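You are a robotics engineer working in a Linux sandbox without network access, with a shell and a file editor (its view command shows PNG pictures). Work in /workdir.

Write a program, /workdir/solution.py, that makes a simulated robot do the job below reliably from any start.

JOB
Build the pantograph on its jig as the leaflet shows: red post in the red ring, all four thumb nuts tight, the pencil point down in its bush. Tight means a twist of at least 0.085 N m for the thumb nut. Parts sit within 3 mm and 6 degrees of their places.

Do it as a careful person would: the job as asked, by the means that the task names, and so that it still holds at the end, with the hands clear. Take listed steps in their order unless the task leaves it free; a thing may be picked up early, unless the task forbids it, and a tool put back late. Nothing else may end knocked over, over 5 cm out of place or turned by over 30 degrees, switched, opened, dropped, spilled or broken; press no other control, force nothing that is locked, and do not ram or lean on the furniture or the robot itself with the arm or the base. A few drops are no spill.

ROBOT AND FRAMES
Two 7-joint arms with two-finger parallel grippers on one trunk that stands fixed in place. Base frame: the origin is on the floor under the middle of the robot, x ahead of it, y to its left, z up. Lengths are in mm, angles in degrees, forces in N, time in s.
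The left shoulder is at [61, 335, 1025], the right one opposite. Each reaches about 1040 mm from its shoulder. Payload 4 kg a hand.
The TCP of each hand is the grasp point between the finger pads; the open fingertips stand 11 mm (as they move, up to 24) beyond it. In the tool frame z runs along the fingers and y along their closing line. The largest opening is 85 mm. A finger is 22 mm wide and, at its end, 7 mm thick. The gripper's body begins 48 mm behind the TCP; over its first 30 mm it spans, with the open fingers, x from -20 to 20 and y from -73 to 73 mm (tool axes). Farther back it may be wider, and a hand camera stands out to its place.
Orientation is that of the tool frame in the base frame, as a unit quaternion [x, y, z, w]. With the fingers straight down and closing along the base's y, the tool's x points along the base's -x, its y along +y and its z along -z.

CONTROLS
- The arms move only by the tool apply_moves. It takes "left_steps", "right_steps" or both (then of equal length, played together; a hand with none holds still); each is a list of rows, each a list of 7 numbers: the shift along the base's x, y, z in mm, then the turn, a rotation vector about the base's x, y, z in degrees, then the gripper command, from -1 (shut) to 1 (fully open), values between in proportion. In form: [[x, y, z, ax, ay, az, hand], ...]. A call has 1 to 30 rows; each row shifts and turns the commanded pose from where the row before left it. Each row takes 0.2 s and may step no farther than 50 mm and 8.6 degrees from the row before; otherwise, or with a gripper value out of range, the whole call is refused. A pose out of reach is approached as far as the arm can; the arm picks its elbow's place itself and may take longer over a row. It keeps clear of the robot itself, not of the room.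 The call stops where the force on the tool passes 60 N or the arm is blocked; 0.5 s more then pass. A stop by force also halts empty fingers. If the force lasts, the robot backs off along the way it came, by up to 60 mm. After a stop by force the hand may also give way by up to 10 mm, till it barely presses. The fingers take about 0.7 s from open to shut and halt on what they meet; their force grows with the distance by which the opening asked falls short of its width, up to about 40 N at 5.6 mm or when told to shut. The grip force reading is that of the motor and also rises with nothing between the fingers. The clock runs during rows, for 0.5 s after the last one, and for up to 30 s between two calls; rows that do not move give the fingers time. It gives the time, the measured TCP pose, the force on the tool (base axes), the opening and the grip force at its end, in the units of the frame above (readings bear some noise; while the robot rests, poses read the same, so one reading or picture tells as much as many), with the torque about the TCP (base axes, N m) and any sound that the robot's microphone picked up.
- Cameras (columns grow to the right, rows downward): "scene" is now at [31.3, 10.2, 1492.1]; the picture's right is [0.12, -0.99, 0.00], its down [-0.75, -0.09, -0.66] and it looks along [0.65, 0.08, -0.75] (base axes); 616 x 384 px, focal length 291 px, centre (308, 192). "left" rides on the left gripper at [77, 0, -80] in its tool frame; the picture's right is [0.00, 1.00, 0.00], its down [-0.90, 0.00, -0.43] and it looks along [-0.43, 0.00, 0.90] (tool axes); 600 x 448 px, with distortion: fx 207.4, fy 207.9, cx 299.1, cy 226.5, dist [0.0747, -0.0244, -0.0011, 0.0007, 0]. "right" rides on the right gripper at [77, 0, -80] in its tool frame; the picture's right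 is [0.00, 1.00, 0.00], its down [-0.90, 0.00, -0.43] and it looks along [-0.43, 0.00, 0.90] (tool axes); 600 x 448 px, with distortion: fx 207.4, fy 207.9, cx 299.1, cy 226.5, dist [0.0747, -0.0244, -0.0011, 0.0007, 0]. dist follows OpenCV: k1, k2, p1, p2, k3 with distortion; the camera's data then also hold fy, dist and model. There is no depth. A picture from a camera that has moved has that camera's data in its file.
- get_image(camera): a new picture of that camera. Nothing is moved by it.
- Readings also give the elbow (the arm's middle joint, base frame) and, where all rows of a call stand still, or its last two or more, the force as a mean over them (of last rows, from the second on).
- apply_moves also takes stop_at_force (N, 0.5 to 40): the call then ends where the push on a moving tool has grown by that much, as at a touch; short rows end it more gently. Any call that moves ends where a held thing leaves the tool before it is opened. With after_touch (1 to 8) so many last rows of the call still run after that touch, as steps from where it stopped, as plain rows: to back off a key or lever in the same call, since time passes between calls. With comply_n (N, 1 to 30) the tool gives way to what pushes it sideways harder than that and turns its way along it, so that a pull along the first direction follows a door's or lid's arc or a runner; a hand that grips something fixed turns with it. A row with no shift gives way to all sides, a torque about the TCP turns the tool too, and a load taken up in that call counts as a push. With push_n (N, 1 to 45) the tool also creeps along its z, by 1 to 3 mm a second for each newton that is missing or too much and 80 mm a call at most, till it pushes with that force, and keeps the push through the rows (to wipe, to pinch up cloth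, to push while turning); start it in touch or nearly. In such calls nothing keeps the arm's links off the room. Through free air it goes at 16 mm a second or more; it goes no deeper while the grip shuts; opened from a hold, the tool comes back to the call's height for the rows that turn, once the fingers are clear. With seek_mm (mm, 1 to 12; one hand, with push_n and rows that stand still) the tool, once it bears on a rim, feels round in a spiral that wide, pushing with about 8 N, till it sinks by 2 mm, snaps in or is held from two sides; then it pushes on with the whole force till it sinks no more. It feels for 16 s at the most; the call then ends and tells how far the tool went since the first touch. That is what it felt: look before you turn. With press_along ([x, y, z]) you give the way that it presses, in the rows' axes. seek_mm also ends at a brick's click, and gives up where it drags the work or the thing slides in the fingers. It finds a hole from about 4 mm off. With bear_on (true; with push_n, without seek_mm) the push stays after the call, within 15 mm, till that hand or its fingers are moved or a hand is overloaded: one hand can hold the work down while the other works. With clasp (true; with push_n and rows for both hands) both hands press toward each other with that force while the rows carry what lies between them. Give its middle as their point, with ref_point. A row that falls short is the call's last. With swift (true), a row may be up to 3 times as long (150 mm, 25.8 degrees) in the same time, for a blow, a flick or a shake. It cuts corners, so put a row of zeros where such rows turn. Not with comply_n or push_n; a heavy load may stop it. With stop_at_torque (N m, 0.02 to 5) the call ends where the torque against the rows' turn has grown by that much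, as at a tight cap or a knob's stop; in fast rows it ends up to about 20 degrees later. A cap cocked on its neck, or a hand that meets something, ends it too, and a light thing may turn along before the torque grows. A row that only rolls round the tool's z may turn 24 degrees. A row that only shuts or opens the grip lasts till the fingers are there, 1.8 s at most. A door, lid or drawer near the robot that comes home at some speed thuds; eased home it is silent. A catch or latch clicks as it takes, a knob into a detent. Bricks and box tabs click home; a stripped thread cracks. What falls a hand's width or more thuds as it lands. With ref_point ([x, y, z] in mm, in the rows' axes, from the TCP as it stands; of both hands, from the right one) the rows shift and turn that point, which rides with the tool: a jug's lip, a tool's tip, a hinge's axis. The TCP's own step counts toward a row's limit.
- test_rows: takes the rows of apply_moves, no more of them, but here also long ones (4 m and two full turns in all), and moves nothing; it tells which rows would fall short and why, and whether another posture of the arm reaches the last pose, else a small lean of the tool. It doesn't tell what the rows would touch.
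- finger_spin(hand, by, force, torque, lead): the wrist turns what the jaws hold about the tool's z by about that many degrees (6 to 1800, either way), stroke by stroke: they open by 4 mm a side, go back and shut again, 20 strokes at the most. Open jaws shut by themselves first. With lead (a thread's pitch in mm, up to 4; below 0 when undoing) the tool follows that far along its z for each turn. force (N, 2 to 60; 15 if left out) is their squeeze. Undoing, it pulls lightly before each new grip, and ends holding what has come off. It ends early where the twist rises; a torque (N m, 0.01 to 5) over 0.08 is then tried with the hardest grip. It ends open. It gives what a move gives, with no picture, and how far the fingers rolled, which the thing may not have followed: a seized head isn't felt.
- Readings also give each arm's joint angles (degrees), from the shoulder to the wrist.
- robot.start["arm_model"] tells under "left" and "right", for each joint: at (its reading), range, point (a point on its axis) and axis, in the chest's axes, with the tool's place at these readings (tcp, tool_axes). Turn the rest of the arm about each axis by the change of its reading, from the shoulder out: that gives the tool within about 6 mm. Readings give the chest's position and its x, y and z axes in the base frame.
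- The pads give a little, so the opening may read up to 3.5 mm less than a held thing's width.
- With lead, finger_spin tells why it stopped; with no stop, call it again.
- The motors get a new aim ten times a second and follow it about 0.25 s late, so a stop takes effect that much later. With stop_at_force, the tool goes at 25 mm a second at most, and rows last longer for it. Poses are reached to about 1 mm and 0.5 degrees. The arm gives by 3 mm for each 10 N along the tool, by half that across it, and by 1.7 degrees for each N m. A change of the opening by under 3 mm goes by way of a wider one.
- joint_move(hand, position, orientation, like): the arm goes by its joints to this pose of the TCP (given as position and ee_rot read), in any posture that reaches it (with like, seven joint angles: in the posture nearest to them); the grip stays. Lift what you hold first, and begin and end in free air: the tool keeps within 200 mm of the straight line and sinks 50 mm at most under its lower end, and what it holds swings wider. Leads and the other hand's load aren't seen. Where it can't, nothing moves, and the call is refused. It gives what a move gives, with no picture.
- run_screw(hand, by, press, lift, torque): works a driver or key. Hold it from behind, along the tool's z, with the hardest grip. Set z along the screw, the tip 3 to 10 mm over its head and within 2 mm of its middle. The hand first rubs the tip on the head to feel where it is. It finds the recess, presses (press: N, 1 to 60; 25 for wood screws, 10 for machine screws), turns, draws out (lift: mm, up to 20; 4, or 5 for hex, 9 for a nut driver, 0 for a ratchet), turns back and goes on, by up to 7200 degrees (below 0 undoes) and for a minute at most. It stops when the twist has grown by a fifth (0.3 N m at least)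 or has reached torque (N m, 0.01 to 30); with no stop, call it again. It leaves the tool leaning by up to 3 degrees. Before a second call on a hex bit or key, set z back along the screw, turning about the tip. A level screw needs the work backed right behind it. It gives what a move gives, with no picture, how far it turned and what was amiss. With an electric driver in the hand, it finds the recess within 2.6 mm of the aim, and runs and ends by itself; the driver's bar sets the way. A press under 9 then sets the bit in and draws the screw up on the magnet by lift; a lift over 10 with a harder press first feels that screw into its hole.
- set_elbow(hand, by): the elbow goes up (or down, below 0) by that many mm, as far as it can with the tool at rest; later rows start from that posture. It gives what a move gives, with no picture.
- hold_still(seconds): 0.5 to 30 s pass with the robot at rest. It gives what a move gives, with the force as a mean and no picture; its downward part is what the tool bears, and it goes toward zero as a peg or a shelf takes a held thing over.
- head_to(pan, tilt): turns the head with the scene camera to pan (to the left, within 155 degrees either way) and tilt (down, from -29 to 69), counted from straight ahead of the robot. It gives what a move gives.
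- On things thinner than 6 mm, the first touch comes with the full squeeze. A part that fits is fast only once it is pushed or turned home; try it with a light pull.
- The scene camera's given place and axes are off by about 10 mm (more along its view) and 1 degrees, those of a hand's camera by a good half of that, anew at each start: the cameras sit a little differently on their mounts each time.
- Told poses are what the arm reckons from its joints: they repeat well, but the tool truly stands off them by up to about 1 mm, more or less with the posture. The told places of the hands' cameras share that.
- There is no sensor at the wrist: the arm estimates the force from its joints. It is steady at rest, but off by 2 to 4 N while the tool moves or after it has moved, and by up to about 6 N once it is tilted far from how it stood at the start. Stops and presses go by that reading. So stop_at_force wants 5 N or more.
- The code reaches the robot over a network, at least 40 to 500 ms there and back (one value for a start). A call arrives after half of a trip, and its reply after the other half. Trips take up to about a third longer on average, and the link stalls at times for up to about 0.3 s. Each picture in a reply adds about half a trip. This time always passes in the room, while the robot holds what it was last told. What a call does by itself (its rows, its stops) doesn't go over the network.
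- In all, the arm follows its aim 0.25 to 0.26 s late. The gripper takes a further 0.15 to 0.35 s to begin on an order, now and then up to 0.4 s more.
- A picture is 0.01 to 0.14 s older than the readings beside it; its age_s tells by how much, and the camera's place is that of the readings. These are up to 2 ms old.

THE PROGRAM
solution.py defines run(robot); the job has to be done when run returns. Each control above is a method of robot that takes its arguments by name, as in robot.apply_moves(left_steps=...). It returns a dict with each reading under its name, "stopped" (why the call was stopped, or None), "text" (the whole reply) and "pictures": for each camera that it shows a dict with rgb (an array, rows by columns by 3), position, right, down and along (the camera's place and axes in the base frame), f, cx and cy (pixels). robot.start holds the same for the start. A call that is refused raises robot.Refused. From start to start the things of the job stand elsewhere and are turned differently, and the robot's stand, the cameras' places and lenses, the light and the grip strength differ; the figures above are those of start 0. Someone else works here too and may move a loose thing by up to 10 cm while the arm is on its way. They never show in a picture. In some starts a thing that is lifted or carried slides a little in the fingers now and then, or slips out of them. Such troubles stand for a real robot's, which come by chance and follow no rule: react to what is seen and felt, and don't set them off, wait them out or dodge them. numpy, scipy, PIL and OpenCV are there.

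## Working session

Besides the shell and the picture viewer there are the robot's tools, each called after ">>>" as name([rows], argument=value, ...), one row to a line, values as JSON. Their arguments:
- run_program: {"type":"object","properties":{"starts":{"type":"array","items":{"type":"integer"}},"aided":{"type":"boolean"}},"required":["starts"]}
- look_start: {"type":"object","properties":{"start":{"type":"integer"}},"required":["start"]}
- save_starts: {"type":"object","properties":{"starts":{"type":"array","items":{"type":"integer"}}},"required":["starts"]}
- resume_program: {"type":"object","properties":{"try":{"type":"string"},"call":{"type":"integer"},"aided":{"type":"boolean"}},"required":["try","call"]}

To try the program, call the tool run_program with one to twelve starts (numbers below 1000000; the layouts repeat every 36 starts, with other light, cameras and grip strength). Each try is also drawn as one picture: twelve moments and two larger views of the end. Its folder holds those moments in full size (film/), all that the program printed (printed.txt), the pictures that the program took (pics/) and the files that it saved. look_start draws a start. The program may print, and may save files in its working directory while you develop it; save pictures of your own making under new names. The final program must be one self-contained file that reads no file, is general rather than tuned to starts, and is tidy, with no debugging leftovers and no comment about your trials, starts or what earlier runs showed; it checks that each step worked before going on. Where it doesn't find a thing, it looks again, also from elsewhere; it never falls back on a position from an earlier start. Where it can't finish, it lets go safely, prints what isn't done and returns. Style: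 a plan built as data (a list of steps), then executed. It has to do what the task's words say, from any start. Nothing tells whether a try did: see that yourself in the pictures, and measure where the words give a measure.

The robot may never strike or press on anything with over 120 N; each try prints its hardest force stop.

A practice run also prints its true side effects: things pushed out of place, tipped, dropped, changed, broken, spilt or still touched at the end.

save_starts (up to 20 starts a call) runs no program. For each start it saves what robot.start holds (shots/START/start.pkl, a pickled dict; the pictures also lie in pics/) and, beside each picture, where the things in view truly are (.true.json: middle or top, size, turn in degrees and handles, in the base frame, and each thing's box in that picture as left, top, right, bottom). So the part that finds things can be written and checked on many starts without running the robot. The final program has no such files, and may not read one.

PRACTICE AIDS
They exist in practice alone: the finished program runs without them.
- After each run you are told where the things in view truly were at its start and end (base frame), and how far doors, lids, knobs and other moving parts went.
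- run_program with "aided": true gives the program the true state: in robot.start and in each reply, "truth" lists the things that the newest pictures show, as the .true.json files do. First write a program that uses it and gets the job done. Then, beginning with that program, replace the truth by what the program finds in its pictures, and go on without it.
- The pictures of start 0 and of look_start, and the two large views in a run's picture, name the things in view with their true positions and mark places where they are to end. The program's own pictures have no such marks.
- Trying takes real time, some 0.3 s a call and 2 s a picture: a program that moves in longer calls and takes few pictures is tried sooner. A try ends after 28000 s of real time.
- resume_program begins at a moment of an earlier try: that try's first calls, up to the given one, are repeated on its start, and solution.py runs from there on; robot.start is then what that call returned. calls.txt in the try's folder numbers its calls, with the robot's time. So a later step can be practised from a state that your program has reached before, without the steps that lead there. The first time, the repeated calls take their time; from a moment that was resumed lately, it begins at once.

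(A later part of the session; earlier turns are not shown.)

```bash
cd /workdir; cat src/g_plan.py src/h_calib.py src/i_bench.py
```

```text
# ---------------------------------------------------------------- planning how to grip and carry

# A pinch is a place for the pads, which close along y as turned by `rotation`: its middle and width, the x and z
# ranges of the face that the pads meet, a cost, and whether the grip is sure enough to set the part in.
Pinch = namedtuple("Pinch", "spot width face cost sure rotation", defaults=(0, True, (0, 0, 0)))
Kind = namedtuple("Kind", "name pinches symmetries rests")
Grips = namedtuple("Grips", "holds widths costs sure")
Move = namedtuple("Move", "cost thing arm hold width end final")

STEEPEST_LEAN = 58
PLAYS = {12: 0, 6: 1}  # by how much the fingers open beyond a part's width, and the cost of that
REGRIP_COST = 3.0
SPARE_SPOTS = [(12, -50), (12, 50), (85, 0), (150, -85), (150, 85), (85, -100), (85, 110), (60, 165)]


def spins(count):
    return frame(rotation=turn(Z * np.arange(count)[:, None] * 360 / count))


def bar_kind(name, spots, symmetrical=True):
    pinches = [Pinch((x, 0, 3), 20, ((-8, 8), (-3, 3)), abs(x - spots[0]) / 25, True, Z * yaw)
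               for x in spots for yaw in ([0] if symmetrical else [0, 180])]
    flips = spun(spins(2), [0, 0, BAR_THICKNESS / 2], X * 180)
    return Kind(name, pinches, np.vstack([spins(2), flips]) if symmetrical else spins(1), [(0, 360, 15)])


POST_PINCHES = [Pinch((0, 0, 14), 14, ((-7, 7), (-9, 9))),
                Pinch((0, 0, 30), 7, ((0, 0), (-6, 5)), 0.5, False),
                Pinch((0, 0, 30), 7, ((0, 0), (-6, 5)), 1, False, Z * 45),
                Pinch((0, 0, 22.75), 45.5, ((0, 0), (0, 0)), 3, False, X * 90)]
KINDS = {
    RED_POST: Kind("red post", POST_PINCHES, spins(4), [(90, 360, 30)]),
    BLACK_POST: Kind("black post", POST_PINCHES, spins(4), [(90, 360, 30), (0, 90, 30)]),
    SHORT_BAR: bar_kind("short bar", (0, -20, 20)),
    LONG_BAR: bar_kind("plain long bar", (0, -20, 20, -45, 45)),
    BUSH_BAR: bar_kind("long bar with the bush", (35, 20, 50, 0, 70), symmetrical=False),
    NUT: Kind("thumb nut", [Pinch((0, 0, 6), 21, ((0, 0), (-4, 4.5)))], spins(24), [(0, 1, 1), (90, 360, 30)]),
    PENCIL: Kind("pencil", [Pinch((0, 0, 70), 7.8, ((0, 0), (-8, 8)))], spins(24), [(90, 360, 30)]),
}


@lru_cache(maxsize=None)
def grips(shape):
    """Poses of the hand in a part's frame at which the pads bite well and nothing else of the hand meets the part."""
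    found = []
    for pinch in KINDS[shape].pinches:
        face = np.array([(x, 0, z) for x in np.linspace(*pinch.face[0], 9) for z in np.linspace(*pinch.face[1], 13)])
        fingers, body = hand_points(round(pinch.width + 3))[0], Shape(*hand_shape(round(pinch.width)).solids[4:])
        for rotation in turn(Y * np.arange(0, 360, 7.5)[:, None]):
            across, _, along = (face @ rotation).T
            front = np.average(across, weights=np.exp((along.min() - along) / 3))
            for aside, depth in product((0, -5, 5), (2.5, 3.5, 5, 6.5, 8, 10, 13)):
                bite = np.minimum(along.min() + depth - along, 11 - abs(across - front - aside)).max()
                hold = frame(pinch.spot, turn(pinch.rotation) @ rotation) \
                    @ frame([front + aside, 0, along.min() + depth - tip_reach(pinch.width)])
                if bite > 2.4 and shape.distance(carry(hold, fingers)).min() > 1 \
                        and body.distance(carry(inverse(hold), shape.cloud)).min() > 1:
                    found.append((hold, pinch.width, pinch.cost + (max(8 - bite, 0) / 3.5) ** 2, pinch.sure))
    return Grips(*map(np.array, zip(*found)))


def ease(arm, poses):
    """A cost for the arm's posture at each pose and a little above it; infinite beyond its reach."""
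    strain = np.maximum(arm.strain(poses), arm.strain(shifted(poses, Z * 45)))
    lean, roll = angle_between(poses[..., :3, 2], -Z), arm.posture(poses)[2]
    cost = 1.5 * strain ** 2 + (lean / 45) ** 2 + abs(roll) / 400
    return np.where((strain < 1) & (lean < STEEPEST_LEAN), cost, np.inf)


def opening(terrain, tools, width):
    """For each pose of the hand round a part: the cost of its best opening, and that opening."""
    costs = np.array([cost + terrain.crowding(tools, round(width + play)) for play, cost in PLAYS.items()])
    return costs.min(0), np.round(width + np.array(list(PLAYS)))[costs.argmin(0)]


def station_costs(arm, terrain, shape, poses, wanted=True, extra=0):
    """For each wanted grip: the least cost of holding a part at one of some poses or their twins, and that pose."""
    table, twins = grips(shape), KINDS[shape].symmetries
    costs = np.full((len(poses), len(twins), len(table.holds)), np.inf)
    poses = poses[:, None] @ twins
    which, twin, grip = np.nonzero((poses[..., 2, :3] @ table.holds[:, :3, 2].T < -0.5) & wanted)
    tools = poses[which, twin] @ table.holds[grip]
    cost = ease(arm, tools)
    for width in set(table.widths):
        chosen = np.isfinite(cost) & (table.widths[grip] == width)
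        cost[chosen] += opening(terrain, tools[chosen], width)[0]
    costs[which, twin, grip] = cost
    costs = (costs + np.reshape(extra, (-1, 1, 1))).reshape(-1, len(table.holds))
    return costs.min(0), poses.reshape(-1, 4, 4)[costs.argmin(0)]


def spare_poses(shape, terrain):
    """Poses at which a part can be put down for a while, lying firmly and clear of other things."""
    poses = []
    for spot in SPARE_SPOTS:
        floor = -terrain.headroom(level([spot], 0), 0)[0]
        for tilt, period, step in KINDS[shape].rests:
            for rotation, _ in stances([tilt], period, step, [0]):
                lift = floor - (shape.corners @ rotation[2]).min()
                pose = frame([*(spot - (rotation @ shape.heart)[:2]), lift], rotation)
                if min(abs(floor), abs(floor - TABLE)) < 0.5 < 1 + terrain.headroom(carry(pose, shape.cloud), 8)[0]:
                    poses.append(pose)
    return poses


def plan_move(arms, thing, terrain, goals, extra, regrips):
    """The cheapest first move on a thing's way to one of its goals, which cost `extra`.

    It may be put down on the way so many times, to be gripped anew or by the other hand.
    """
    def for_each_arm(poses, *options):
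        return map(np.array, zip(*(station_costs(arm, terrain, thing.shape, poses, *options) for arm in arms)))

    table = grips(thing.shape)
    onward, ends = for_each_arm(goals, table.sure, extra)
    picks, starts = for_each_arm(thing.pose[None])
    via, wanted = np.full(onward.shape, -1), (regrips > 1) | np.isfinite(np.minimum(picks, onward).min(0))
    spares = spare_poses(thing.shape, terrain) if regrips else []
    stops = [next(for_each_arm(pose[None], wanted)) for pose in spares]
    for _ in range(regrips):
        remaining = [REGRIP_COST + (table.costs + stop + onward).min() for stop in stops]
        for number, (stop, rest) in enumerate(zip(stops, remaining)):
            via[stop + rest < onward], onward = number, np.minimum(onward, stop + rest)
    totals = table.costs + picks + onward
    best = np.unravel_index(np.argmin(totals), totals.shape)
    if via[best] >= 0:
        _, ends = for_each_arm(spares[via[best]][None], wanted)
    twin = inverse(thing.pose) @ starts[best]
    return Move(totals[best], thing, arms[best[0]], twin @ table.holds[best[1]], table.widths[best[1]],
                ends[best] @ inverse(twin), via[best] < 0)


Stroke = namedtuple("Stroke", "cost arm start angle step")
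NUT_OPEN, NUT_LIGHT = 28, 19


def plan_stroke(arms, terrain, nut):
    """The quickest way to turn a nut clockwise: an arm, a first pose, an angle and the angle of each row."""
    strokes, axis = [], nut.pose[:3, 3]
    for arm in arms:
        for lean in (0, *range(8, 33, 4), *range(-8, -33, -4)):
            rotation = DOWN @ turn(Y * lean)
            pad_spot = [np.clip(-0.3 * lean, -7, 7), 0, tip_reach(21)]
            pose = frame(axis + Z * (3 + abs(lean) / 20) - rotation @ pad_spot, rotation)
            ring = spun(pose, axis, -Z * np.arange(0, 360, 4)[:, None])
            costs = ease(arm, ring) + terrain.crowding(ring, NUT_OPEN)
            step = 8 if lean else 23
            for rows in range(4, 13):
                arcs = costs[(np.arange(90)[:, None] + np.arange(rows * step // 4 + 2)) % 90].max(1)
                strokes.append(Stroke(arcs.min() + 25 * (rows + 5) / (rows * step), arm, ring[np.argmin(arcs)],
                                      rows * step, step))
    return min(strokes, key=lambda stroke: stroke.cost)


# ---------------------------------------------------------------- finding the jig

SIGHT_LINE = turn(-Y * 15) @ Z
JIG_HEIGHT = 753.0
JIG_LOOKOUTS = [(640, 50), (560, 200), (560, -120), (720, 50)]
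CALIBRATION_VIEWS = [(15, 180, 280), (15, 100, 200), (30, 60, 230), (40, 180, 200), (15, 260, 200), (8, 300, 240)]


def viewpoints(arm, target, distance, lean=15, roll=180):
    """Poses from which the camera sees a point clear of the fingers, those nearest to the wish first."""
    changes = np.array(list(product((0, -30, 30), range(-10, 41, 5), (0, -35, 35, -70, 70), (0, 25, 50))))
    toward, lean, roll, distance = (changes + [heading(target - arm.shoulder), lean, roll, distance]).T[..., None]
    rotations = pointing(toward, lean, roll)
    poses = frame(target - np.einsum("nij,nj->ni", rotations, CAMERA[:3, 3] + distance * SIGHT_LINE), rotations)
    strain = arm.strain(poses)
    order = np.argsort(strain + abs(changes) @ [1 / 50, 1 / 80, 1 / 80, 1 / 100])
    return poses[order[strain[order] < 0.9]]


def parked(arm):
    return inverse(arm.origin) @ frame([400, 400 * arm.side, 1000], pointing(0, 0, 180 + 60 * arm.side))


def find_jig(arm):
    """Look down from one place after another till a red patch proves to be the jig's ring."""
    for x, y in JIG_LOOKOUTS:
        arm.move(viewpoints(arm, np.array([x, y, JIG_HEIGHT]), 340)[0], rest=1)
        best = jig_in(arm.look(), x, y)
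        if best and best.score > 0.55:
            return best.pose
    raise Trouble("the jig is not to be seen")


def jig_in(view, x, y):
    colours, valid, places = view.from_above((x - 250, y - 350), (x + 200, y + 350), JIG_HEIGHT, 1.5)
    redness = np.log((colours[..., 0] + 15) / (colours[..., 1] + 15))
    redness = ndimage.gaussian_filter(redness, 0.7) - ndimage.median_filter(redness, 21)
    fits = [fit(JIG_MARKS, frame(middle, turn(Z * yaw)), [view], (10, 10, 10, 1, 1, 6), (10, 7, 5, 3, 2, 2))
            for middle, _, _ in blobs(ndimage.binary_fill_holes(valid & (redness > 0.12)), places, (250, 1500))
            for yaw in range(-16, 17, 8)]
    best = max(fits, key=lambda found: found.score * (found.count > 80), default=None)
    return best and best._replace(pose=upright(best.pose))


def upright(pose):
    return frame(pose[:3, 3], turn(Z * heading(pose[:3, 0])))


def balance(arm, views):
    """Take the jig's top for white."""
    flats = [view.from_above(*np.transpose(JIG_TOP), 0, 4) for view in views]
    colours = np.concatenate([colours[valid] for colours, valid, _ in flats])
    colours = colours[(colours.min(1) > 40) & (colours.max(1) < 240)]
    if len(colours) > 100:
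        arm.white = arm.white * np.median(colours / colours.mean(1, keepdims=True), axis=0)


def adjust(arm, views, height_slack, reaches):
    """Correct the jig's frame and the camera's place on its mount, so that all views agree on the jig."""
    found = fit(JIG_MARKS, np.eye(4), views, (10, 10, height_slack, 1e-3, 1e-3, 3), reaches,
                camera_slack=(6, 6, 12, 1, 1, 1))
    arm.move_origin(upright(found.pose))
    arm.camera_error = arm.camera_error @ found.camera_error
    return found.score


# ---------------------------------------------------------------- moving and looking at the bench

STATIONS = {"left": [(100, 40), (-20, 100), (90, 200), (90, 330)],
            "right": [(90, -60), (-20, -40), (10, -190), (30, -330), (160, -290), (150, -190)]}
SEARCH_AREA = (-100, -520), (330, 580)
UNSEEN = [Thing(Shape(box((-67, 260), y, (TABLE, top), 1e3))) for y, top in (((-520, 580), 46), ((-520, -130), 75))]


def raised(pose, height):
    return shifted(pose, Z * max(height - pose[2, 3], 0))


def arch(heights):
    """The lowest line over some heights that never bends upward."""
    corners = [0]
    while corners[-1] < len(heights) - 1:
        rises = heights[corners[-1] + 1:] - heights[corners[-1]]
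        corners.append(corners[-1] + 1 + np.argmax(rises / np.arange(1, len(rises) + 1)))
    return np.interp(np.arange(len(heights)), corners, heights[corners])


def lies_square(thing):
    """Whether a thing stands upright or lies flat."""
    return abs(wrap(angle_between(thing.pose[:3, 2], Z), 90)) < 1


class Bench:
    """The arms, the things that lie loose (None while they have to be looked for) and the parts built in."""

    def __init__(self, robot):
        self.link = Link(robot)
        self.arms = [Arm(self.link, name) for name in ("left", "right")]
        self.busy, self.loose, self.built, self.views, self.surveys = None, None, [], [], 0

    def things(self, without=None):
        return [thing for thing in (self.loose or []) + self.built if thing is not without]

    def terrain(self, without=None):
        return Terrain(self.things(without), unseen_room() if self.loose is None else bare_room())

    def use(self, arm):
        """Only one arm at a time works over the table."""
        if self.busy not in (arm, None):
            self.travel(self.busy, parked(self.busy), WIDEST)
        self.busy = arm

    def route(self, arm, goal, points, terrain):
        """Poses that arch over whatever stands in the way, no higher than needed; by way of the jig if need be."""
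        start = arm.aim
        hub, limit = [20, 30 * arm.side, max(start[2, 3], goal[2, 3])], max(1.2, arm.strain(start) + 0.05)
        for turns in ([], [start[:3, :3], goal[:3, :3]], [pointing(0, 0, 180)]):
            path = np.array([start, *arm.path([start, *(frame(hub, each) for each in turns), goal], 30)])
            lifts = np.maximum(terrain.shortfall(path, points), 0)
            path[:, 2, 3] = arch(path[:, 2, 3] + ndimage.maximum_filter1d(lifts, 3))
            if lifts.max() < 200 and arm.strain(path).max() < limit:
                return list(path)
        raise Trouble(f"the {arm.name} hand has no clear way")

    def travel(self, arm, goal, gap=None, move=None):
        """Up, across and down to a pose; `move` tells what the hand carries."""
        self.use(arm)
        gap = arm.gap if gap is None else gap
        points = np.vstack(hand_points(round(move.width if move else gap)))
        if move:
            points = np.vstack([points, carry(inverse(move.hold), move.thing.shape.cloud)])
        stops = self.route(arm, goal, points, self.terrain(move and move.thing))
        up = arm.path([arm.aim, stops[0], stops[0]], 15) if stops[0][2, 3] > arm.aim[2, 3] + 1 else []
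        down = arm.path([stops[-1], stops[-1], goal], 15) if stops[-1][2, 3] > goal[2, 3] + 1 else []
        arm.glide(arm.rows(up) + arm.rows(arm.path(stops) + down + [goal] * 2, gap))

    def look_at(self, arm, target, distance, lean=15, roll=180):
        poses = viewpoints(arm, np.asarray(target, float), distance, lean, roll)
        poses = poses[self.terrain().shortfall(poses, np.vstack(hand_points(round(WIDEST)))) < -8]
        if not len(poses):
            raise Trouble(f"the {arm.name} camera finds no place to look from")
        self.travel(arm, poses[0], WIDEST)
        return arm.look()

    def locate_jig(self):
        left, right = self.arms
        right.move(parked(right))
        self.busy = left
        left.move_origin(find_jig(left))
        self.calibrate(left)
        right.move_origin(inverse(right.origin) @ left.origin)
        self.calibrate(right)

    def calibrate(self, arm):
        """Find the camera's error and the jig's frame from several views, and the jig's height by a touch."""
        views = [self.look_at(arm, JIG_MARKS.middle, distance, lean, roll)
                 for lean, roll, distance in CALIBRATION_VIEWS]
        adjust(arm, views, 8, (16, 12, 9, 6, 4, 3, 2, 2))
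        self.travel(arm, frame([15, 45 * arm.side, tip_reach(0) + 8], pointing(0, 0, 180)), 0)
        touched, height = arm.feel(-Z * 18, step=1.5), arm.pose[2, 3] - tip_reach(0)
        arm.move(shifted(arm.aim, Z * 20), step=10)
        if not touched or height > 6:
            raise Trouble("the jig's top was not felt where it was seen")
        arm.move_origin(frame(Z * height))
        if adjust(arm, views, 0.05, (4, 3, 2, 1.5, 1.5)) < 0.55:
            raise Trouble(f"the {arm.name} camera's pictures of the jig do not agree")
        balance(arm, views)
        self.views += views

    def survey(self):
        """Look over the whole table, each time from other places, and find all that is not built in."""
        aside = turn(Z * 140 * self.surveys) @ X * 25 * (self.surveys > 0)
        views, self.views, self.loose, self.surveys = self.views, [], None, self.surveys + 1
        for arm in sorted(self.arms, key=lambda arm: arm is not self.busy):
            views += [self.look_at(arm, level([spot], TABLE)[0] + aside, 250, 15, 180 + aside[1])
                      for spot in STATIONS[arm.name]]
        votes, self.loose = Votes(views, *SEARCH_AREA), []
        for search in SEARCHES:
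            wanted = search.most - sum(TWINS.get(part.shape, part.shape) is search.shape for part in self.built)
            found = find(search, votes, [JIG, *JIG_FITTINGS, *self.things()])[:wanted] if wanted else []
            self.loose += found
            for thing in found:
                if search.colour == "post" and (thing.score < 0.45 or not lies_square(thing)):
                    self.look_closer(thing, search, views)
        for thing in self.loose:
            self.ground(thing, views)

    def look_closer(self, thing, search, views):
        """Find a doubtful or tilted thing anew in close pictures."""
        arm = self.arms[int(thing.middle[1] < 60)]
        close = [self.look_at(arm, thing.middle, 160, lean, roll) for lean, roll in ((20, 110), (35, 180), (20, 250))]
        self.loose.remove(thing)
        votes = Votes(close + nearest_views(views, thing.middle, 1), thing.middle[:2] - 45, thing.middle[:2] + 45)
        found = find(search._replace(most=1), votes, [JIG, *JIG_FITTINGS, *self.things()])
        self.loose += [thing for thing in found[:1] if thing.score > 0.38]

    def ground(self, thing, views):
        """A thing rests on what is under it, which tells its height better than pictures do."""
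        cloud = thing.cloud
        drop = self.terrain(thing).headroom(cloud[cloud[:, 2] < cloud[:, 2].min() + 1], 0)[0]
        if lies_square(thing) and abs(drop) < 5:
            thing.pose = fit(thing.shape, shifted(thing.pose, -Z * drop), nearest_views(views, thing.middle, 5),
                             GROUNDED, (3, 2, 1.5), self.screens(thing)).pose

    def screens(self, thing):
        return near(thing, [JIG, *JIG_FITTINGS, *self.things()])


@lru_cache(maxsize=None)
def unseen_room():
    return Terrain(UNSEEN, bare_room())
```

```bash
cd /workdir; cat src/j_job.py dev/harness.py dev/off.py dev/mock.py dev/lg.sh
```

```text
# ---------------------------------------------------------------- building

HOVER = 45
NUT_TRAVEL = 6.0  # from resting on the stud to seated, at a pitch of 1 mm
TIGHT = 0.13


class Builder(Bench):
    """The skills that the plan's steps call."""

    def __init__(self, robot):
        super().__init__(robot)
        self.carried = None

    def choose_move(self, part):
        """The best next move for any loose thing that can become this part."""
        if self.loose is None:
            self.survey()
        things = [thing for thing in self.loose if thing.shape is part.shape]
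        if not things:
            raise Trouble(f"no loose {KINDS[part.shape].name} is to be seen")
        lifts = np.array((0, 2.5, 5) if part.shape.tone == "post" else (0,))
        goals = shifted(part.pose, Z * lifts[:, None])
        for regrips in range(3):
            move = min((plan_move(self.arms, thing, self.terrain(thing), goals, lifts / 4, regrips)
                        for thing in things), key=lambda move: move.cost)
            if move.cost < (regrips + 1) * (REGRIP_COST + 2.5):
                break
        if np.isinf(move.cost):
            raise Trouble(f"there is no room to grip the {KINDS[part.shape].name}")
        return move

    def pick(self, move):
        """Look once more from just above the thing, go down round it and shut the fingers."""
        arm, thing, name = move.arm, move.thing, KINDS[move.thing.shape].name
        terrain, tool = self.terrain(thing), thing.pose @ move.hold
        hovers = np.array([tool @ frame(-Z * HOVER), shifted(tool, Z * HOVER)])
        gap = opening(terrain, tool[None], move.width)[1][0]
        self.travel(arm, hovers[np.argmin(terrain.crowding(hovers, gap) > 1)], gap)
        found = fit(thing.shape, thing.pose, [arm.look()], GROUNDED, (6, 4, 3, 2, 1.5), self.screens(thing))
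        if found.score < 0.3 or np.linalg.norm(carry(found.pose, thing.shape.heart) - thing.heart) > 5:
            raise Trouble(f"the {name} is no longer where it was")
        thing.pose = found.pose
        tool = thing.pose @ move.hold
        arm.move(raised(tool, arm.aim[2, 3]), step=15)
        arm.move(shifted(tool, Z * 22), step=10, rest=1)
        if arm.feel(-Z * 22, 8, 4):
            if arm.aim[2, 3] > tool[2, 3] + 2:
                raise Trouble(f"the fingers met something over the {name}")
            arm.move(shifted(arm.aim, Z * 0.7))
        self.carried = move
        arm.grip(0)
        self.check_held(move)

    def check_held(self, move):
        if abs(move.arm.width - move.width) > 2.2:
            self.carried = None
            raise Trouble(f"the {KINDS[move.thing.shape].name} is not rightly between the fingers")

    def put(self, move):
        """Carry the thing to the end of a move, lower it by feel and let go."""
        arm, thing, tool = move.arm, move.thing, move.end @ move.hold
        terrain = self.terrain(thing)
        above = 6 + max(0, -terrain.headroom(carry(move.end, thing.shape.cloud), 5)[0])
        self.travel(arm, shifted(tool, Z * above), move=move)
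        self.check_held(move)
        arm.look()
        arm.move(shifted(tool, Z * above), rest=1)
        beyond, leeway = (4, 1.2) if thing.shape is NUT else (0.5, 3)
        if arm.feel(-Z * (above + beyond), 7) and move.final and arm.aim[2, 3] > tool[2, 3] + leeway:
            arm.seek(3)
            if arm.aim[2, 3] > tool[2, 3] + leeway:
                raise Trouble(f"the {KINDS[thing.shape].name} does not go in")
        arm.grip(opening(terrain, tool[None], move.width)[1][0])
        self.carried, thing.pose = None, move.end
        arm.move(shifted(arm.aim, Z * HOVER), step=9, rest=2)

    def put_aside(self, move):
        """Put the thing down where there is room, holding it as it is held."""
        shape, terrain = move.thing.shape, self.terrain(move.thing)
        poses = np.reshape(spare_poses(shape, terrain), (-1, 1, 4, 4)) @ KINDS[shape].symmetries
        poses = np.vstack([poses.reshape(-1, 4, 4), move.thing.pose[None]])
        costs = ease(move.arm, poses @ move.hold) + opening(terrain, poses @ move.hold, move.width)[0]
        costs += np.linalg.norm((poses @ move.hold - move.arm.aim)[:, :3, 3], axis=1) / 300
        self.put(move._replace(end=poses[np.argmin(costs)], final=False))

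    def offset(self, part, arm):
        """How far from its place pictures show a part; infinite if they do not show it there."""
        views = [self.look_at(arm, part.middle, 120 + part.shape.radius, 30, roll) for roll in (150, 210)]
        found = best_of(fit(part.shape, shifted(part.pose, Z * lift), views, SEATED, (5, 4, 3, 2, 1.5),
                            near(part, [JIG, *JIG_FITTINGS, *self.built])) for lift in (0, 6, 12))
        shifts = carry(found.pose, part.shape.corners) - carry(part.pose, part.shape.corners)
        return np.linalg.norm(shifts, axis=1).max() if found.score > 0.35 else np.inf

    def set_in(self, part, again=False):
        """Bring a part to its place and see that it sits there."""
        if not (again and self.offset(part, self.busy) < 3):
            for _ in range(4):
                move = self.choose_move(part)
                self.pick(move)
                self.put(move)
                if move.final:
                    break
            if not move.final or self.offset(part, move.arm) > 3:
                raise Trouble(f"the {KINDS[part.shape].name} does not sit in its place")
            self.loose.remove(move.thing)
        self.built.append(part)

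    def fasten(self, nut, again=False):
        """Set a thumb nut on its stud, run it down and tighten it."""
        loose_nut = Thing(NUT, shifted(nut.pose, Z * NUT_TRAVEL))
        if not (again and self.offset(nut, self.busy) < NUT_TRAVEL + 2):
            self.set_in(loose_nut)
            self.built.remove(loose_nut)
        self.built.append(nut)
        try:
            self.screw(nut)
        except Trouble:
            self.built.remove(nut)
            raise

    def screw(self, nut):
        stroke = plan_stroke(self.arms, Terrain(self.things(nut), bare_room()), nut)
        arm, axis, left = stroke.arm, nut.pose[:3, 3], NUT_TRAVEL
        self.travel(arm, shifted(stroke.start, Z * (left + 18)), NUT_OPEN)
        arm.look()
        arm.move(shifted(stroke.start, Z * (left + 18)))
        if arm.feel(-Z * 18, 8, 4):
            raise Trouble("the fingers met something over the thumb nut")
        angles, back = np.arange(stroke.step, stroke.angle + 1, stroke.step)[:, None], []
        for turns in (NUT_TRAVEL + 0.4, 1.5, 1.5, 3):
            for _ in range(int(np.ceil(turns * 360 / stroke.angle))):
                start, left = shifted(stroke.start, Z * left), max(left - stroke.angle / 360, 0)
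                ahead = spun(start, axis, -Z * angles)
                arm.glide(arm.rows([*back, start], NUT_OPEN) + arm.rows([start, *ahead], NUT_LIGHT))
                if arm.width < NUT_LIGHT + 0.7:
                    raise Trouble("the thumb nut is not between the fingers")
                back = [*ahead[::-1], start]
            arm.glide(arm.rows([*back, stroke.start], NUT_OPEN))
            twist, back = self.tighten(arm, axis), []
            arm.move(stroke.start)
            if twist > TIGHT:
                break
        arm.move(shifted(arm.aim, Z * HOVER), step=9)
        if twist <= TIGHT or self.offset(nut, arm) > 3:
            raise Trouble("the thumb nut does not come tight on its seat")

    def tighten(self, arm, axis):
        """Turn with the hardest grip till the pads slip; the twist is what the wrist sheds as they open."""
        arm.grip(0)
        arm.glide(arm.rows(spun(arm.aim, axis, -Z * np.arange(4, 33, 4)[:, None])))
        self.link.call("hold_still", seconds=0.8)
        loaded = arm.read("torque")[2]
        arm.grip(NUT_OPEN)
        self.link.call("hold_still", seconds=0.8)
        return loaded - arm.read("torque")[2]

    def recover(self):
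        """After a trouble: put down what is held, lift the hand clear and forget where things lay."""
        arm, move = self.busy, self.carried
        if move:
            try:
                self.put_aside(move)
            except Trouble:
                arm.feel(-Z * (arm.aim[2, 3] - TABLE), 7, 4)
        self.carried, self.loose = None, None
        arm.grip(min(max(arm.gap, arm.width + 6), WIDEST))
        arm.move(raised(arm.aim, min(arm.aim[2, 3] + HOVER, 120)), step=9)


# ---------------------------------------------------------------- the plan

def post_at(shape, joint):
    return Thing(shape, frame([*JOINTS[joint], -14]))


def bar_between(shape, start, end, height):
    return Thing(shape, frame([*np.add(start, end) / 2, height], turn(Z * heading(np.subtract(end, start)))))


Step = namedtuple("Step", "task skill part")
LOWER, UPPER = 10, 16
PLAN = [
    Step("set the red post in the red ring", Builder.set_in, post_at(RED_POST, "ring")),
    *(Step(f"set a black post in the {joint} pocket", Builder.set_in, post_at(BLACK_POST, joint))
      for joint in ("far", "left", "right")),
    Step("lay the plain long bar on the pivot, the left post and the far post", Builder.set_in,
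         bar_between(LONG_BAR, PIVOT, JOINTS["far"], LOWER)),
    Step("lay a short bar on the red post and the right post", Builder.set_in,
         bar_between(SHORT_BAR, JOINTS["ring"], JOINTS["right"], LOWER)),
    Step("lay a short bar on the red post and the left post", Builder.set_in,
         bar_between(SHORT_BAR, JOINTS["ring"], JOINTS["left"], UPPER)),
    Step("lay the long bar with the bush on the far post and the right post", Builder.set_in,
         bar_between(BUSH_BAR, JOINTS["far"], BUSH, UPPER)),
    *(Step(f"screw a thumb nut tight on the {joint} post", Builder.fasten, Thing(NUT, frame([*place, 23])))
      for joint, place in JOINTS.items()),
    Step("set the pencil in the bush, point down", Builder.set_in, Thing(PENCIL, frame([*BUSH, 0]))),
]
ATTEMPTS = 6


def carry_out(builder, step):
    """Try a step till its check says that it is done."""
    for attempt in range(ATTEMPTS):
        try:
            if attempt:
                builder.recover()
            step.skill(builder, step.part, again=attempt > 0)
            return True
        except Trouble as trouble:
            print(f"Trying to {step.task}: {trouble}.")
    return False


def run(robot):
    builder, undone = Builder(robot), list(PLAN)
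    try:
        builder.locate_jig()
        while undone and carry_out(builder, undone[0]):
            undone.pop(0)
        if undone:
            builder.recover()
        builder.use(None)
    except Trouble as trouble:
        print(f"Stopped: {trouble}.")
    print(f"Not done: {'; '.join(step.task for step in undone)}." if undone else "The pantograph is built.")

# ======== dev harness
import pickle, time, traceback, sys
np.set_printoptions(precision=2,suppress=True,linewidth=200)
T0=time.time()
_LOG=open('log.txt','w')
def log(*a):
    _LOG.write(' '.join(map(str,a))+'\n'); _LOG.flush()
class Spy:
    def __init__(s,r):
        s._r=r; s.start=r.start; s.Refused=r.Refused; s.n=0; s.extra=None; s.rec=[]; s.notes=[]; s.truth=r.start.get('truth'); s.last=r.start
    def __getattr__(s,k):
        f=getattr(s._r,k)
        def g(**kw):
            s.n+=1
            try: L=f(**kw)
            except s.Refused as e:
                log(f'  #{s.n} {k} REFUSED',e); raise
            if L.get('truth'): s.truth=L['truth']
            s.rec.append((k,kw,{a:({c:{x:y for x,y in p.items() if x!='rgb'} for c,p in b.items()} if a=='pictures' else b) for a,b in L.items()}))
            if 'left_position' in L:
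                s.last=L
                h=kw.get('hand') or ('left' if 'left_steps' in kw else 'right' if 'right_steps' in kw else getattr(s,'h','left')); s.h=h
                R=Rotation.from_quat(L[h+'_ee_rot']).as_matrix(); sw,tw=swing_twist(R)
                extra=[l[:150].replace('the commanded pose','').replace('the force on the tool changed by as much as was asked','FORCE').replace('now lies on the row\'s line, as far along as the tool got','') for l in L['text'].split('\n') if not l.startswith(('time_s','left_','right_','chest','head','left j','right j'))]
                log(f'  #{s.n} {k[:5]} {h[0]} t{L["time_s"]} T{time.time()-T0:.0f}',L[h+'_position'],'sw %.1f %.1f tw %.1f'%(sw[0],sw[1],tw),'F',L[h+'_contact_force'],'Tz %.2f'%np.dot(L[h+'_torque'],R[:,2]),'w',L[h+'_gripper_width'],L[h+'_gripper_force'],'j7',L[h+'_joint angles'][6],*extra)
            elif k=='get_image':
                c=kw['camera']; p=L['pictures'][c]
                cv2.imwrite(f'p{s.n:04d}_{c}.png',p['rgb'][...,::-1]); log(f'  #{s.n} pic {c}')
            else: log(f'  #{s.n} {k}',L['text'][:200])
            return L
        return g
    def dump(s): pickle.dump(dict(start=s.start,rec=s.rec,extra=s.extra,notes=s.notes),open('rec.pkl','wb'))
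def show_truth(spy,cam,word,near=None):
    for t in spy.get_image(camera=cam)['truth']:
        if word in t['name'] and (near is None or np.hypot(*(np.array(t['centre'][:2])-near[:2]))<25): log('   T',t['name'],t['centre'],t['yaw'],t['tilt'],t['foot_top_z'])
NAMES={v:k for k,v in list(globals().items()) if isinstance(v,Shape)}
def vec(p): return np.r_[p[:3,3],turn_of(p[:3,:3])]
def note(kind,**k): SPY.notes.append((SPY.n,kind,k))
def th_desc(t): return f'{NAMES.get(t.shape)} {t.score:.2f} {t.middle.round(1)} tilt {angle_between(t.pose[:3,2],Z):.0f}'
def wrap_method(cls,name,before=None,after=None):
    f=getattr(cls,name)
    def g(self,*a,**k):
        if before: before(self,*a,**k)
        r=f(self,*a,**k)
        if after: after(r,self,*a,**k)
        return r
    setattr(cls,name,g)
def mv(kind):
    def f(self,m):
        log(kind.upper(),th_desc(m.thing),m.arm.name,f'cost {m.cost:.1f} w{m.width} final {m.final} tool',(m.thing.pose@m.hold)[:3,3],'->',(m.end@m.hold)[:3,3],'lean %.0f>%.0f'%tuple(angle_between((p@m.hold)[:3,2],-Z) for p in (m.thing.pose,m.end)))
        note(kind,shape=NAMES[m.thing.shape],pose=m.thing.pose,hold=m.hold,end=m.end,arm=m.arm.name,final=m.final,width=m.width,things=[(NAMES[t.shape],t.pose) for t in self.things(m.thing)])
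    return f
wrap_method(Builder,'pick',mv('pick')); wrap_method(Builder,'put',mv('put'))
def _cal(r,self,arm):
    log('CAL',arm.name,arm.origin[:3,3],heading(arm.origin[:3,0]),vec(arm.camera_error),arm.white)
    SPY.extra={a.name:(a.origin,a.camera_error,a.white) for a in self.arms}
wrap_method(Builder,'calibrate',None,_cal)
def _sv(r,self):
    for t in self.loose: log('  SEEN',th_desc(t))
    note('survey',things=[(NAMES[t.shape],t.pose,t.score) for t in self.loose],built=[(NAMES[t.shape],t.pose) for t in self.built])
wrap_method(Builder,'survey',lambda s:(log('SURVEY'),note('survey0')),_sv)
wrap_method(Builder,'look_closer',lambda s,t,*a:log('CLOSER',th_desc(t)))
wrap_method(Builder,'offset',None,lambda r,s,p,a:(log('OFFSET',NAMES[p.shape],round(r,2),'fit',round(LASTBEST[0].score,2),vec(inverse(p.pose)@LASTBEST[0].pose)),note('offset',shape=NAMES[p.shape],pose=p.pose,r=r,built=[(NAMES[t.shape],t.pose) for t in s.built])))
wrap_method(Builder,'tighten',None,lambda r,*a:log('TWIST',round(r,2)))
wrap_method(Builder,'screw',lambda s,n:log('SCREW',n.pose[:3,3]))
wrap_method(Arm,'feel',None,lambda r,s,*a,**k:log('   felt',r,s.aim[:3,3]))
wrap_method(Arm,'seek',None,lambda r,s,*a,**k:log('   SEEK',s.aim[:3,3]))
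LASTBEST=[None]; _best_of=best_of
def best_of(f): LASTBEST[0]=_best_of(f); return LASTBEST[0]
_fit=fit
def fit(model,pose,views,*a,**k):
    r=_fit(model,pose,views,*a,**k)
    if len(views)==1 and model in NAMES and sys._getframe(1).f_code.co_name in('pick','put','check_grip'): log('   FIT',sys._getframe(1).f_code.co_name,round(r.score,2),r.count,carry(r.pose,model.middle)-carry(pose,model.middle),turn_of(r.pose[:3,:3]@pose[:3,:3].T))
    return r
STATES=[]
_carry_out=carry_out
def carry_out(b,step):
    k=PLAN.index(step); log('STEP',k,step.task)
    note('state',step=k,arms={a.name:dict(origin=a.origin,camera_error=a.camera_error,white=a.white,aim=a.aim,gap=a.gap,shoulder=a.shoulder) for a in b.arms},busy=b.busy and b.busy.name,
         loose=b.loose and [(NAMES[t.shape],t.pose,t.score) for t in b.loose],surveys=b.surveys)
    r=_carry_out(b,step); SPY.dump(); return r
_print=print
def print(*a): _print(f'[{SPY.n}]',a[0][:130]); log('PRINT',*a)
_run=run
def run(robot):
    global SPY
    SPY=Spy(robot)
    try: _run(SPY)
    except Exception:
        log(traceback.format_exc()); _print('CRASH',traceback.format_exc()[-600:])
    finally: SPY.dump()
"""offline helpers: exec the src files"""
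import glob, pickle, sys, os, time
exec(''.join(open(f).read() for f in sorted(glob.glob('/workdir/src/*.py'))))
np.set_printoptions(precision=2,suppress=True,linewidth=180)
def load(f): return pickle.load(open(f,'rb'))
def save(n,im): cv2.imwrite(n,np.clip(im,0,255).astype('uint8')[...,::-1])
def grid(ims,n):
    ims=list(ims)
    while len(ims)%n: ims.append(ims[0]*0)
    return np.vstack([np.hstack(ims[i:i+n]) for i in range(0,len(ims),n)])
class FakeRobot:
    class Refused(Exception): pass
    def __init__(s,start): s.start=start
def arms_of(start):
    link=Link(FakeRobot(start)); return {h:Arm(link,h) for h in ('left','right')}
def vec(p): return np.r_[p[:3,3],turn_of(p[:3,:3])]
def overlay(view,items,centre=None,half=60,zoom=4):
    im=view.picture['rgb']
    c=np.array([300,224]) if centre is None else view.project(np.array(centre,float)).round().astype(int)
    hx,hy=(300,224) if centre is None else (half,half)
    M=np.array([[zoom,0,-zoom*(c[0]-hx)],[0,zoom,-zoom*(c[1]-hy)]],float)
    im=cv2.warpAffine(im,M,(2*hx*zoom,2*hy*zoom),flags=cv2.INTER_CUBIC)
    for model,pose in items:
        for tone,pts,_,_ in model.contours(carry(inverse(pose),view.pose[:3,3])):
            if not len(pts): continue
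            px=view.project(carry(pose,pts)); ok=view.shows(px)
            for p,o in zip(px@M[:,:2].T+M[:,2],ok): cv2.circle(im,tuple(p.round().astype(int)),1 if zoom>2 else 0,(0,255,255) if o else (255,0,255),-1)
    return im
def load_run(d):
    """arms, list of (call number, View, truth)"""
    r=load(f'{d}/rec.pkl'); A=arms_of(r['start']); out=[]
    for h,(o,c,*w) in (r.get('extra') or {}).items():
        A[h].move_origin(o); A[h].camera_error=c
        if w: A[h].white=w[0]
    for n,(k,kw,L) in enumerate(r['rec'],1):
        if 'left_position' in L: A['left'].link.reading=L
        elif k=='get_image':
            h=kw['camera']; p=dict(L['pictures'][h]); p['rgb']=cv2.imread(f'{d}/p{n:04d}_{h}.png')[...,::-1].copy()
            v=View(A[h],p); v.n=n; v.truth=L.get('truth'); v.reading_tool=A[h].pose; out.append(v)
    return A,out
def true_pose(t,origin):
    n=t['name']; c=np.array(t['centre'],float); y=t['yaw']; tilt=t['tilt']
    if 'post' in n: S=RED_POST if 'red' in n else BLACK_POST; R=turn(Z*y)@turn(-X*tilt)
    elif 'bar rest' in n: S=REST; R=turn(Z*(y+90))
    elif 'bar' in n: S=BUSH_BAR if 'bush' in n else LONG_BAR if 'long' in n else SHORT_BAR; R=turn(Z*y)
    elif 'nut' in n: S=NUT; R=turn(Z*y)@turn(-X*tilt)
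    elif 'pencil' in n: S=PENCIL; R=turn(Z*y)@turn(-X*tilt*(tilt>10))
    elif 'board' in n: S=BOARD; R=turn(Z*(y+90)); c[2]=745
    else: return None,None
    return S,inverse(origin)@frame(c-R@S.middle,R)
def survey_run(s):
    A,V=load_run(f'runs/014_start{s}'); V=V[1:]
    for h in A: balance(A[h],[v for v in V if v.arm is A[h]][:6])
    T={(t['name'],tuple(t['centre'])):t for v in V for t in v.truth}
    return A,V,list(T.values())
STARTS=(3,6,9,15,19,20,24,28)
NAMES={v:k for k,v in list(globals().items()) if isinstance(v,Shape)}
def compare(th,T,origin):
    best=None
    for t in T:
        S,P=true_pose(t,origin)
        if S is None: continue
        d=th.middle-carry(P,S.middle)
        if best is None or np.linalg.norm(d)<np.linalg.norm(best[0]): best=(d,S,P,t)
    d,S,P,t=best
    ax=angle_between(th.pose[:3,2],P[:3,2]); per=90 if S in(BLACK_POST,RED_POST) else 360 if S is BUSH_BAR else 180
    yaw=wrap(heading((P[:3,:3].T@th.pose[:3,:3])[:,0]),per) if S not in(NUT,PENCIL) else 0
    return d,ax,yaw,S,t
__name__='x'
exec(open('/workdir/dev/t17.py').read())
class Mock:
    class Refused(Exception): pass
    def __init__(s,st,o):
        s.start=st; s.r=dict(st); s.t=0; s.n=0; s.o=o; s.b=None; s.pics=0; s.loaded=False
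        s.aim={h:frame(st[h+'_position'],Rotation.from_quat(st[h+'_ee_rot']).as_matrix()) for h in('left','right')}
        s.A=arms_of(st); s.worst=0
    def reply(s,stopped=None):
        s.n+=1; s.t+=.8; s.r=dict(s.r,stopped=stopped,text=''); return s.r
    def apply_moves(s,**k):
        h='left' if 'left_steps' in k else 'right'; rows=k[h+'_steps']; assert 1<=len(rows)<=30; stopped=None
        for row in rows:
            P=s.aim[h]; roll=np.linalg.norm(row[:3])<.01 and np.linalg.norm(np.cross(unit(np.array(row[3:6])),P[:3,2]))<.02
            assert np.linalg.norm(row[:3])<=50 and np.linalg.norm(row[3:6])<=(24 if roll else 8.6),row
            Q=frame(P[:3,3]+row[:3],turn(row[3:6])@P[:3,:3]); s.t+=.2
            if 'stop_at_force' in k and row[6]==-1 and not s.b.carried and Q[2,3]-tip_reach(0)<752.5: stopped='force'; break
            s.aim[h]=Q; st,be,ro=s.A[h].posture(Q); assert s.n<4 or abs(ro-s.A[h].posture(P)[2])<60,('roll jump',ro); s.worst=max(s.worst,s.A[h].strain(Q)*(s.n>3))
        P=s.aim[h]; gap=(rows[-1][6]+1)/2*85; w=max(gap,s.b.carried.width if s.b.carried else 20.8 if gap>1 and gap<20 else 0)
        s.r=dict(s.r); s.r.update({h+'_position':P[:3,3],h+'_ee_rot':Rotation.from_matrix(P[:3,:3]).as_quat(),h+'_gripper_width':w,h+'_joint angles':[0]*6+[s.A[h].posture(P)[2]],h+'_torque':[0,0,.25*(gap<1)]})
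        return s.reply(stopped)
    def hold_still(s,seconds): s.t+=seconds; return s.reply()
    def get_image(s,camera):
        C=s.aim[camera]@CAMERA; s.pics+=1; s.t+=.5
        return dict(pictures={camera:dict(s.start['pictures'][camera],position=C[:3,3],right=C[:3,0],down=C[:3,1],along=C[:3,2])})
def fit(model,pose,views,*a,**k): return Fit(pose,.9 - .01*pose[2,3]/100,100,np.eye(4))
def balance(*a): pass
class Votes:
    def __init__(s,*a): pass
_B=Builder
class Builder(_B):
    def __init__(s,r): super().__init__(r); r.b=s
    def look_closer(s,thing,search,views):
        arm = s.arms[int(thing.middle[1] < 60)]
        [s.look_at(arm, thing.middle, 160, lean, roll) for lean, roll in ((20, 110), (35, 180), (20, 250))]
    def route(s,arm,goal,points,terrain):
        try: return super().route(arm,goal,points,terrain)
        except Trouble:
            print('   NOWAY',sys._getframe(2).f_code.co_name,vec(arm.aim)[:3],swing_twist(arm.aim[:3,:3]),np.array(arm.posture(arm.aim)),'->',goal[:3,3],swing_twist(goal[:3,:3]),np.array(arm.posture(goal)),[terrain.headroom(carry(p,points),10)[0] for p in (arm.aim,goal)]); raise
    def pick(s,m):
        if VERB: print('   ',NAMES[m.thing.shape],desc(m),round(s.link.robot.t))
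        super().pick(m)
VERB=len(sys.argv)==2
for s in map(int,sys.argv[1:]):
    t0=time.time(); A,loose,o=layout(s); M=Mock(load(f'shots/{s}/start.pkl'),o)
    def find_jig(arm): arm.move(viewpoints(arm,np.array([640,50,753.]),340)[0]); return o
    def find(se,votes,known): return [t for t in loose if TWINS.get(t.shape,t.shape) is se.shape and not any(np.linalg.norm(t.middle-b.middle)<7 for b in M.b.built)]
    print('start',s,end=' '); run(M); print(f'   sim {M.t:.0f}s calls {M.n} pics {M.pics} strain {M.worst:.2f} cpu {time.time()-t0:.0f}',flush=True)
cat $(ls -d runs/* | tail -1)/log.txt | grep -v ' pic '
```

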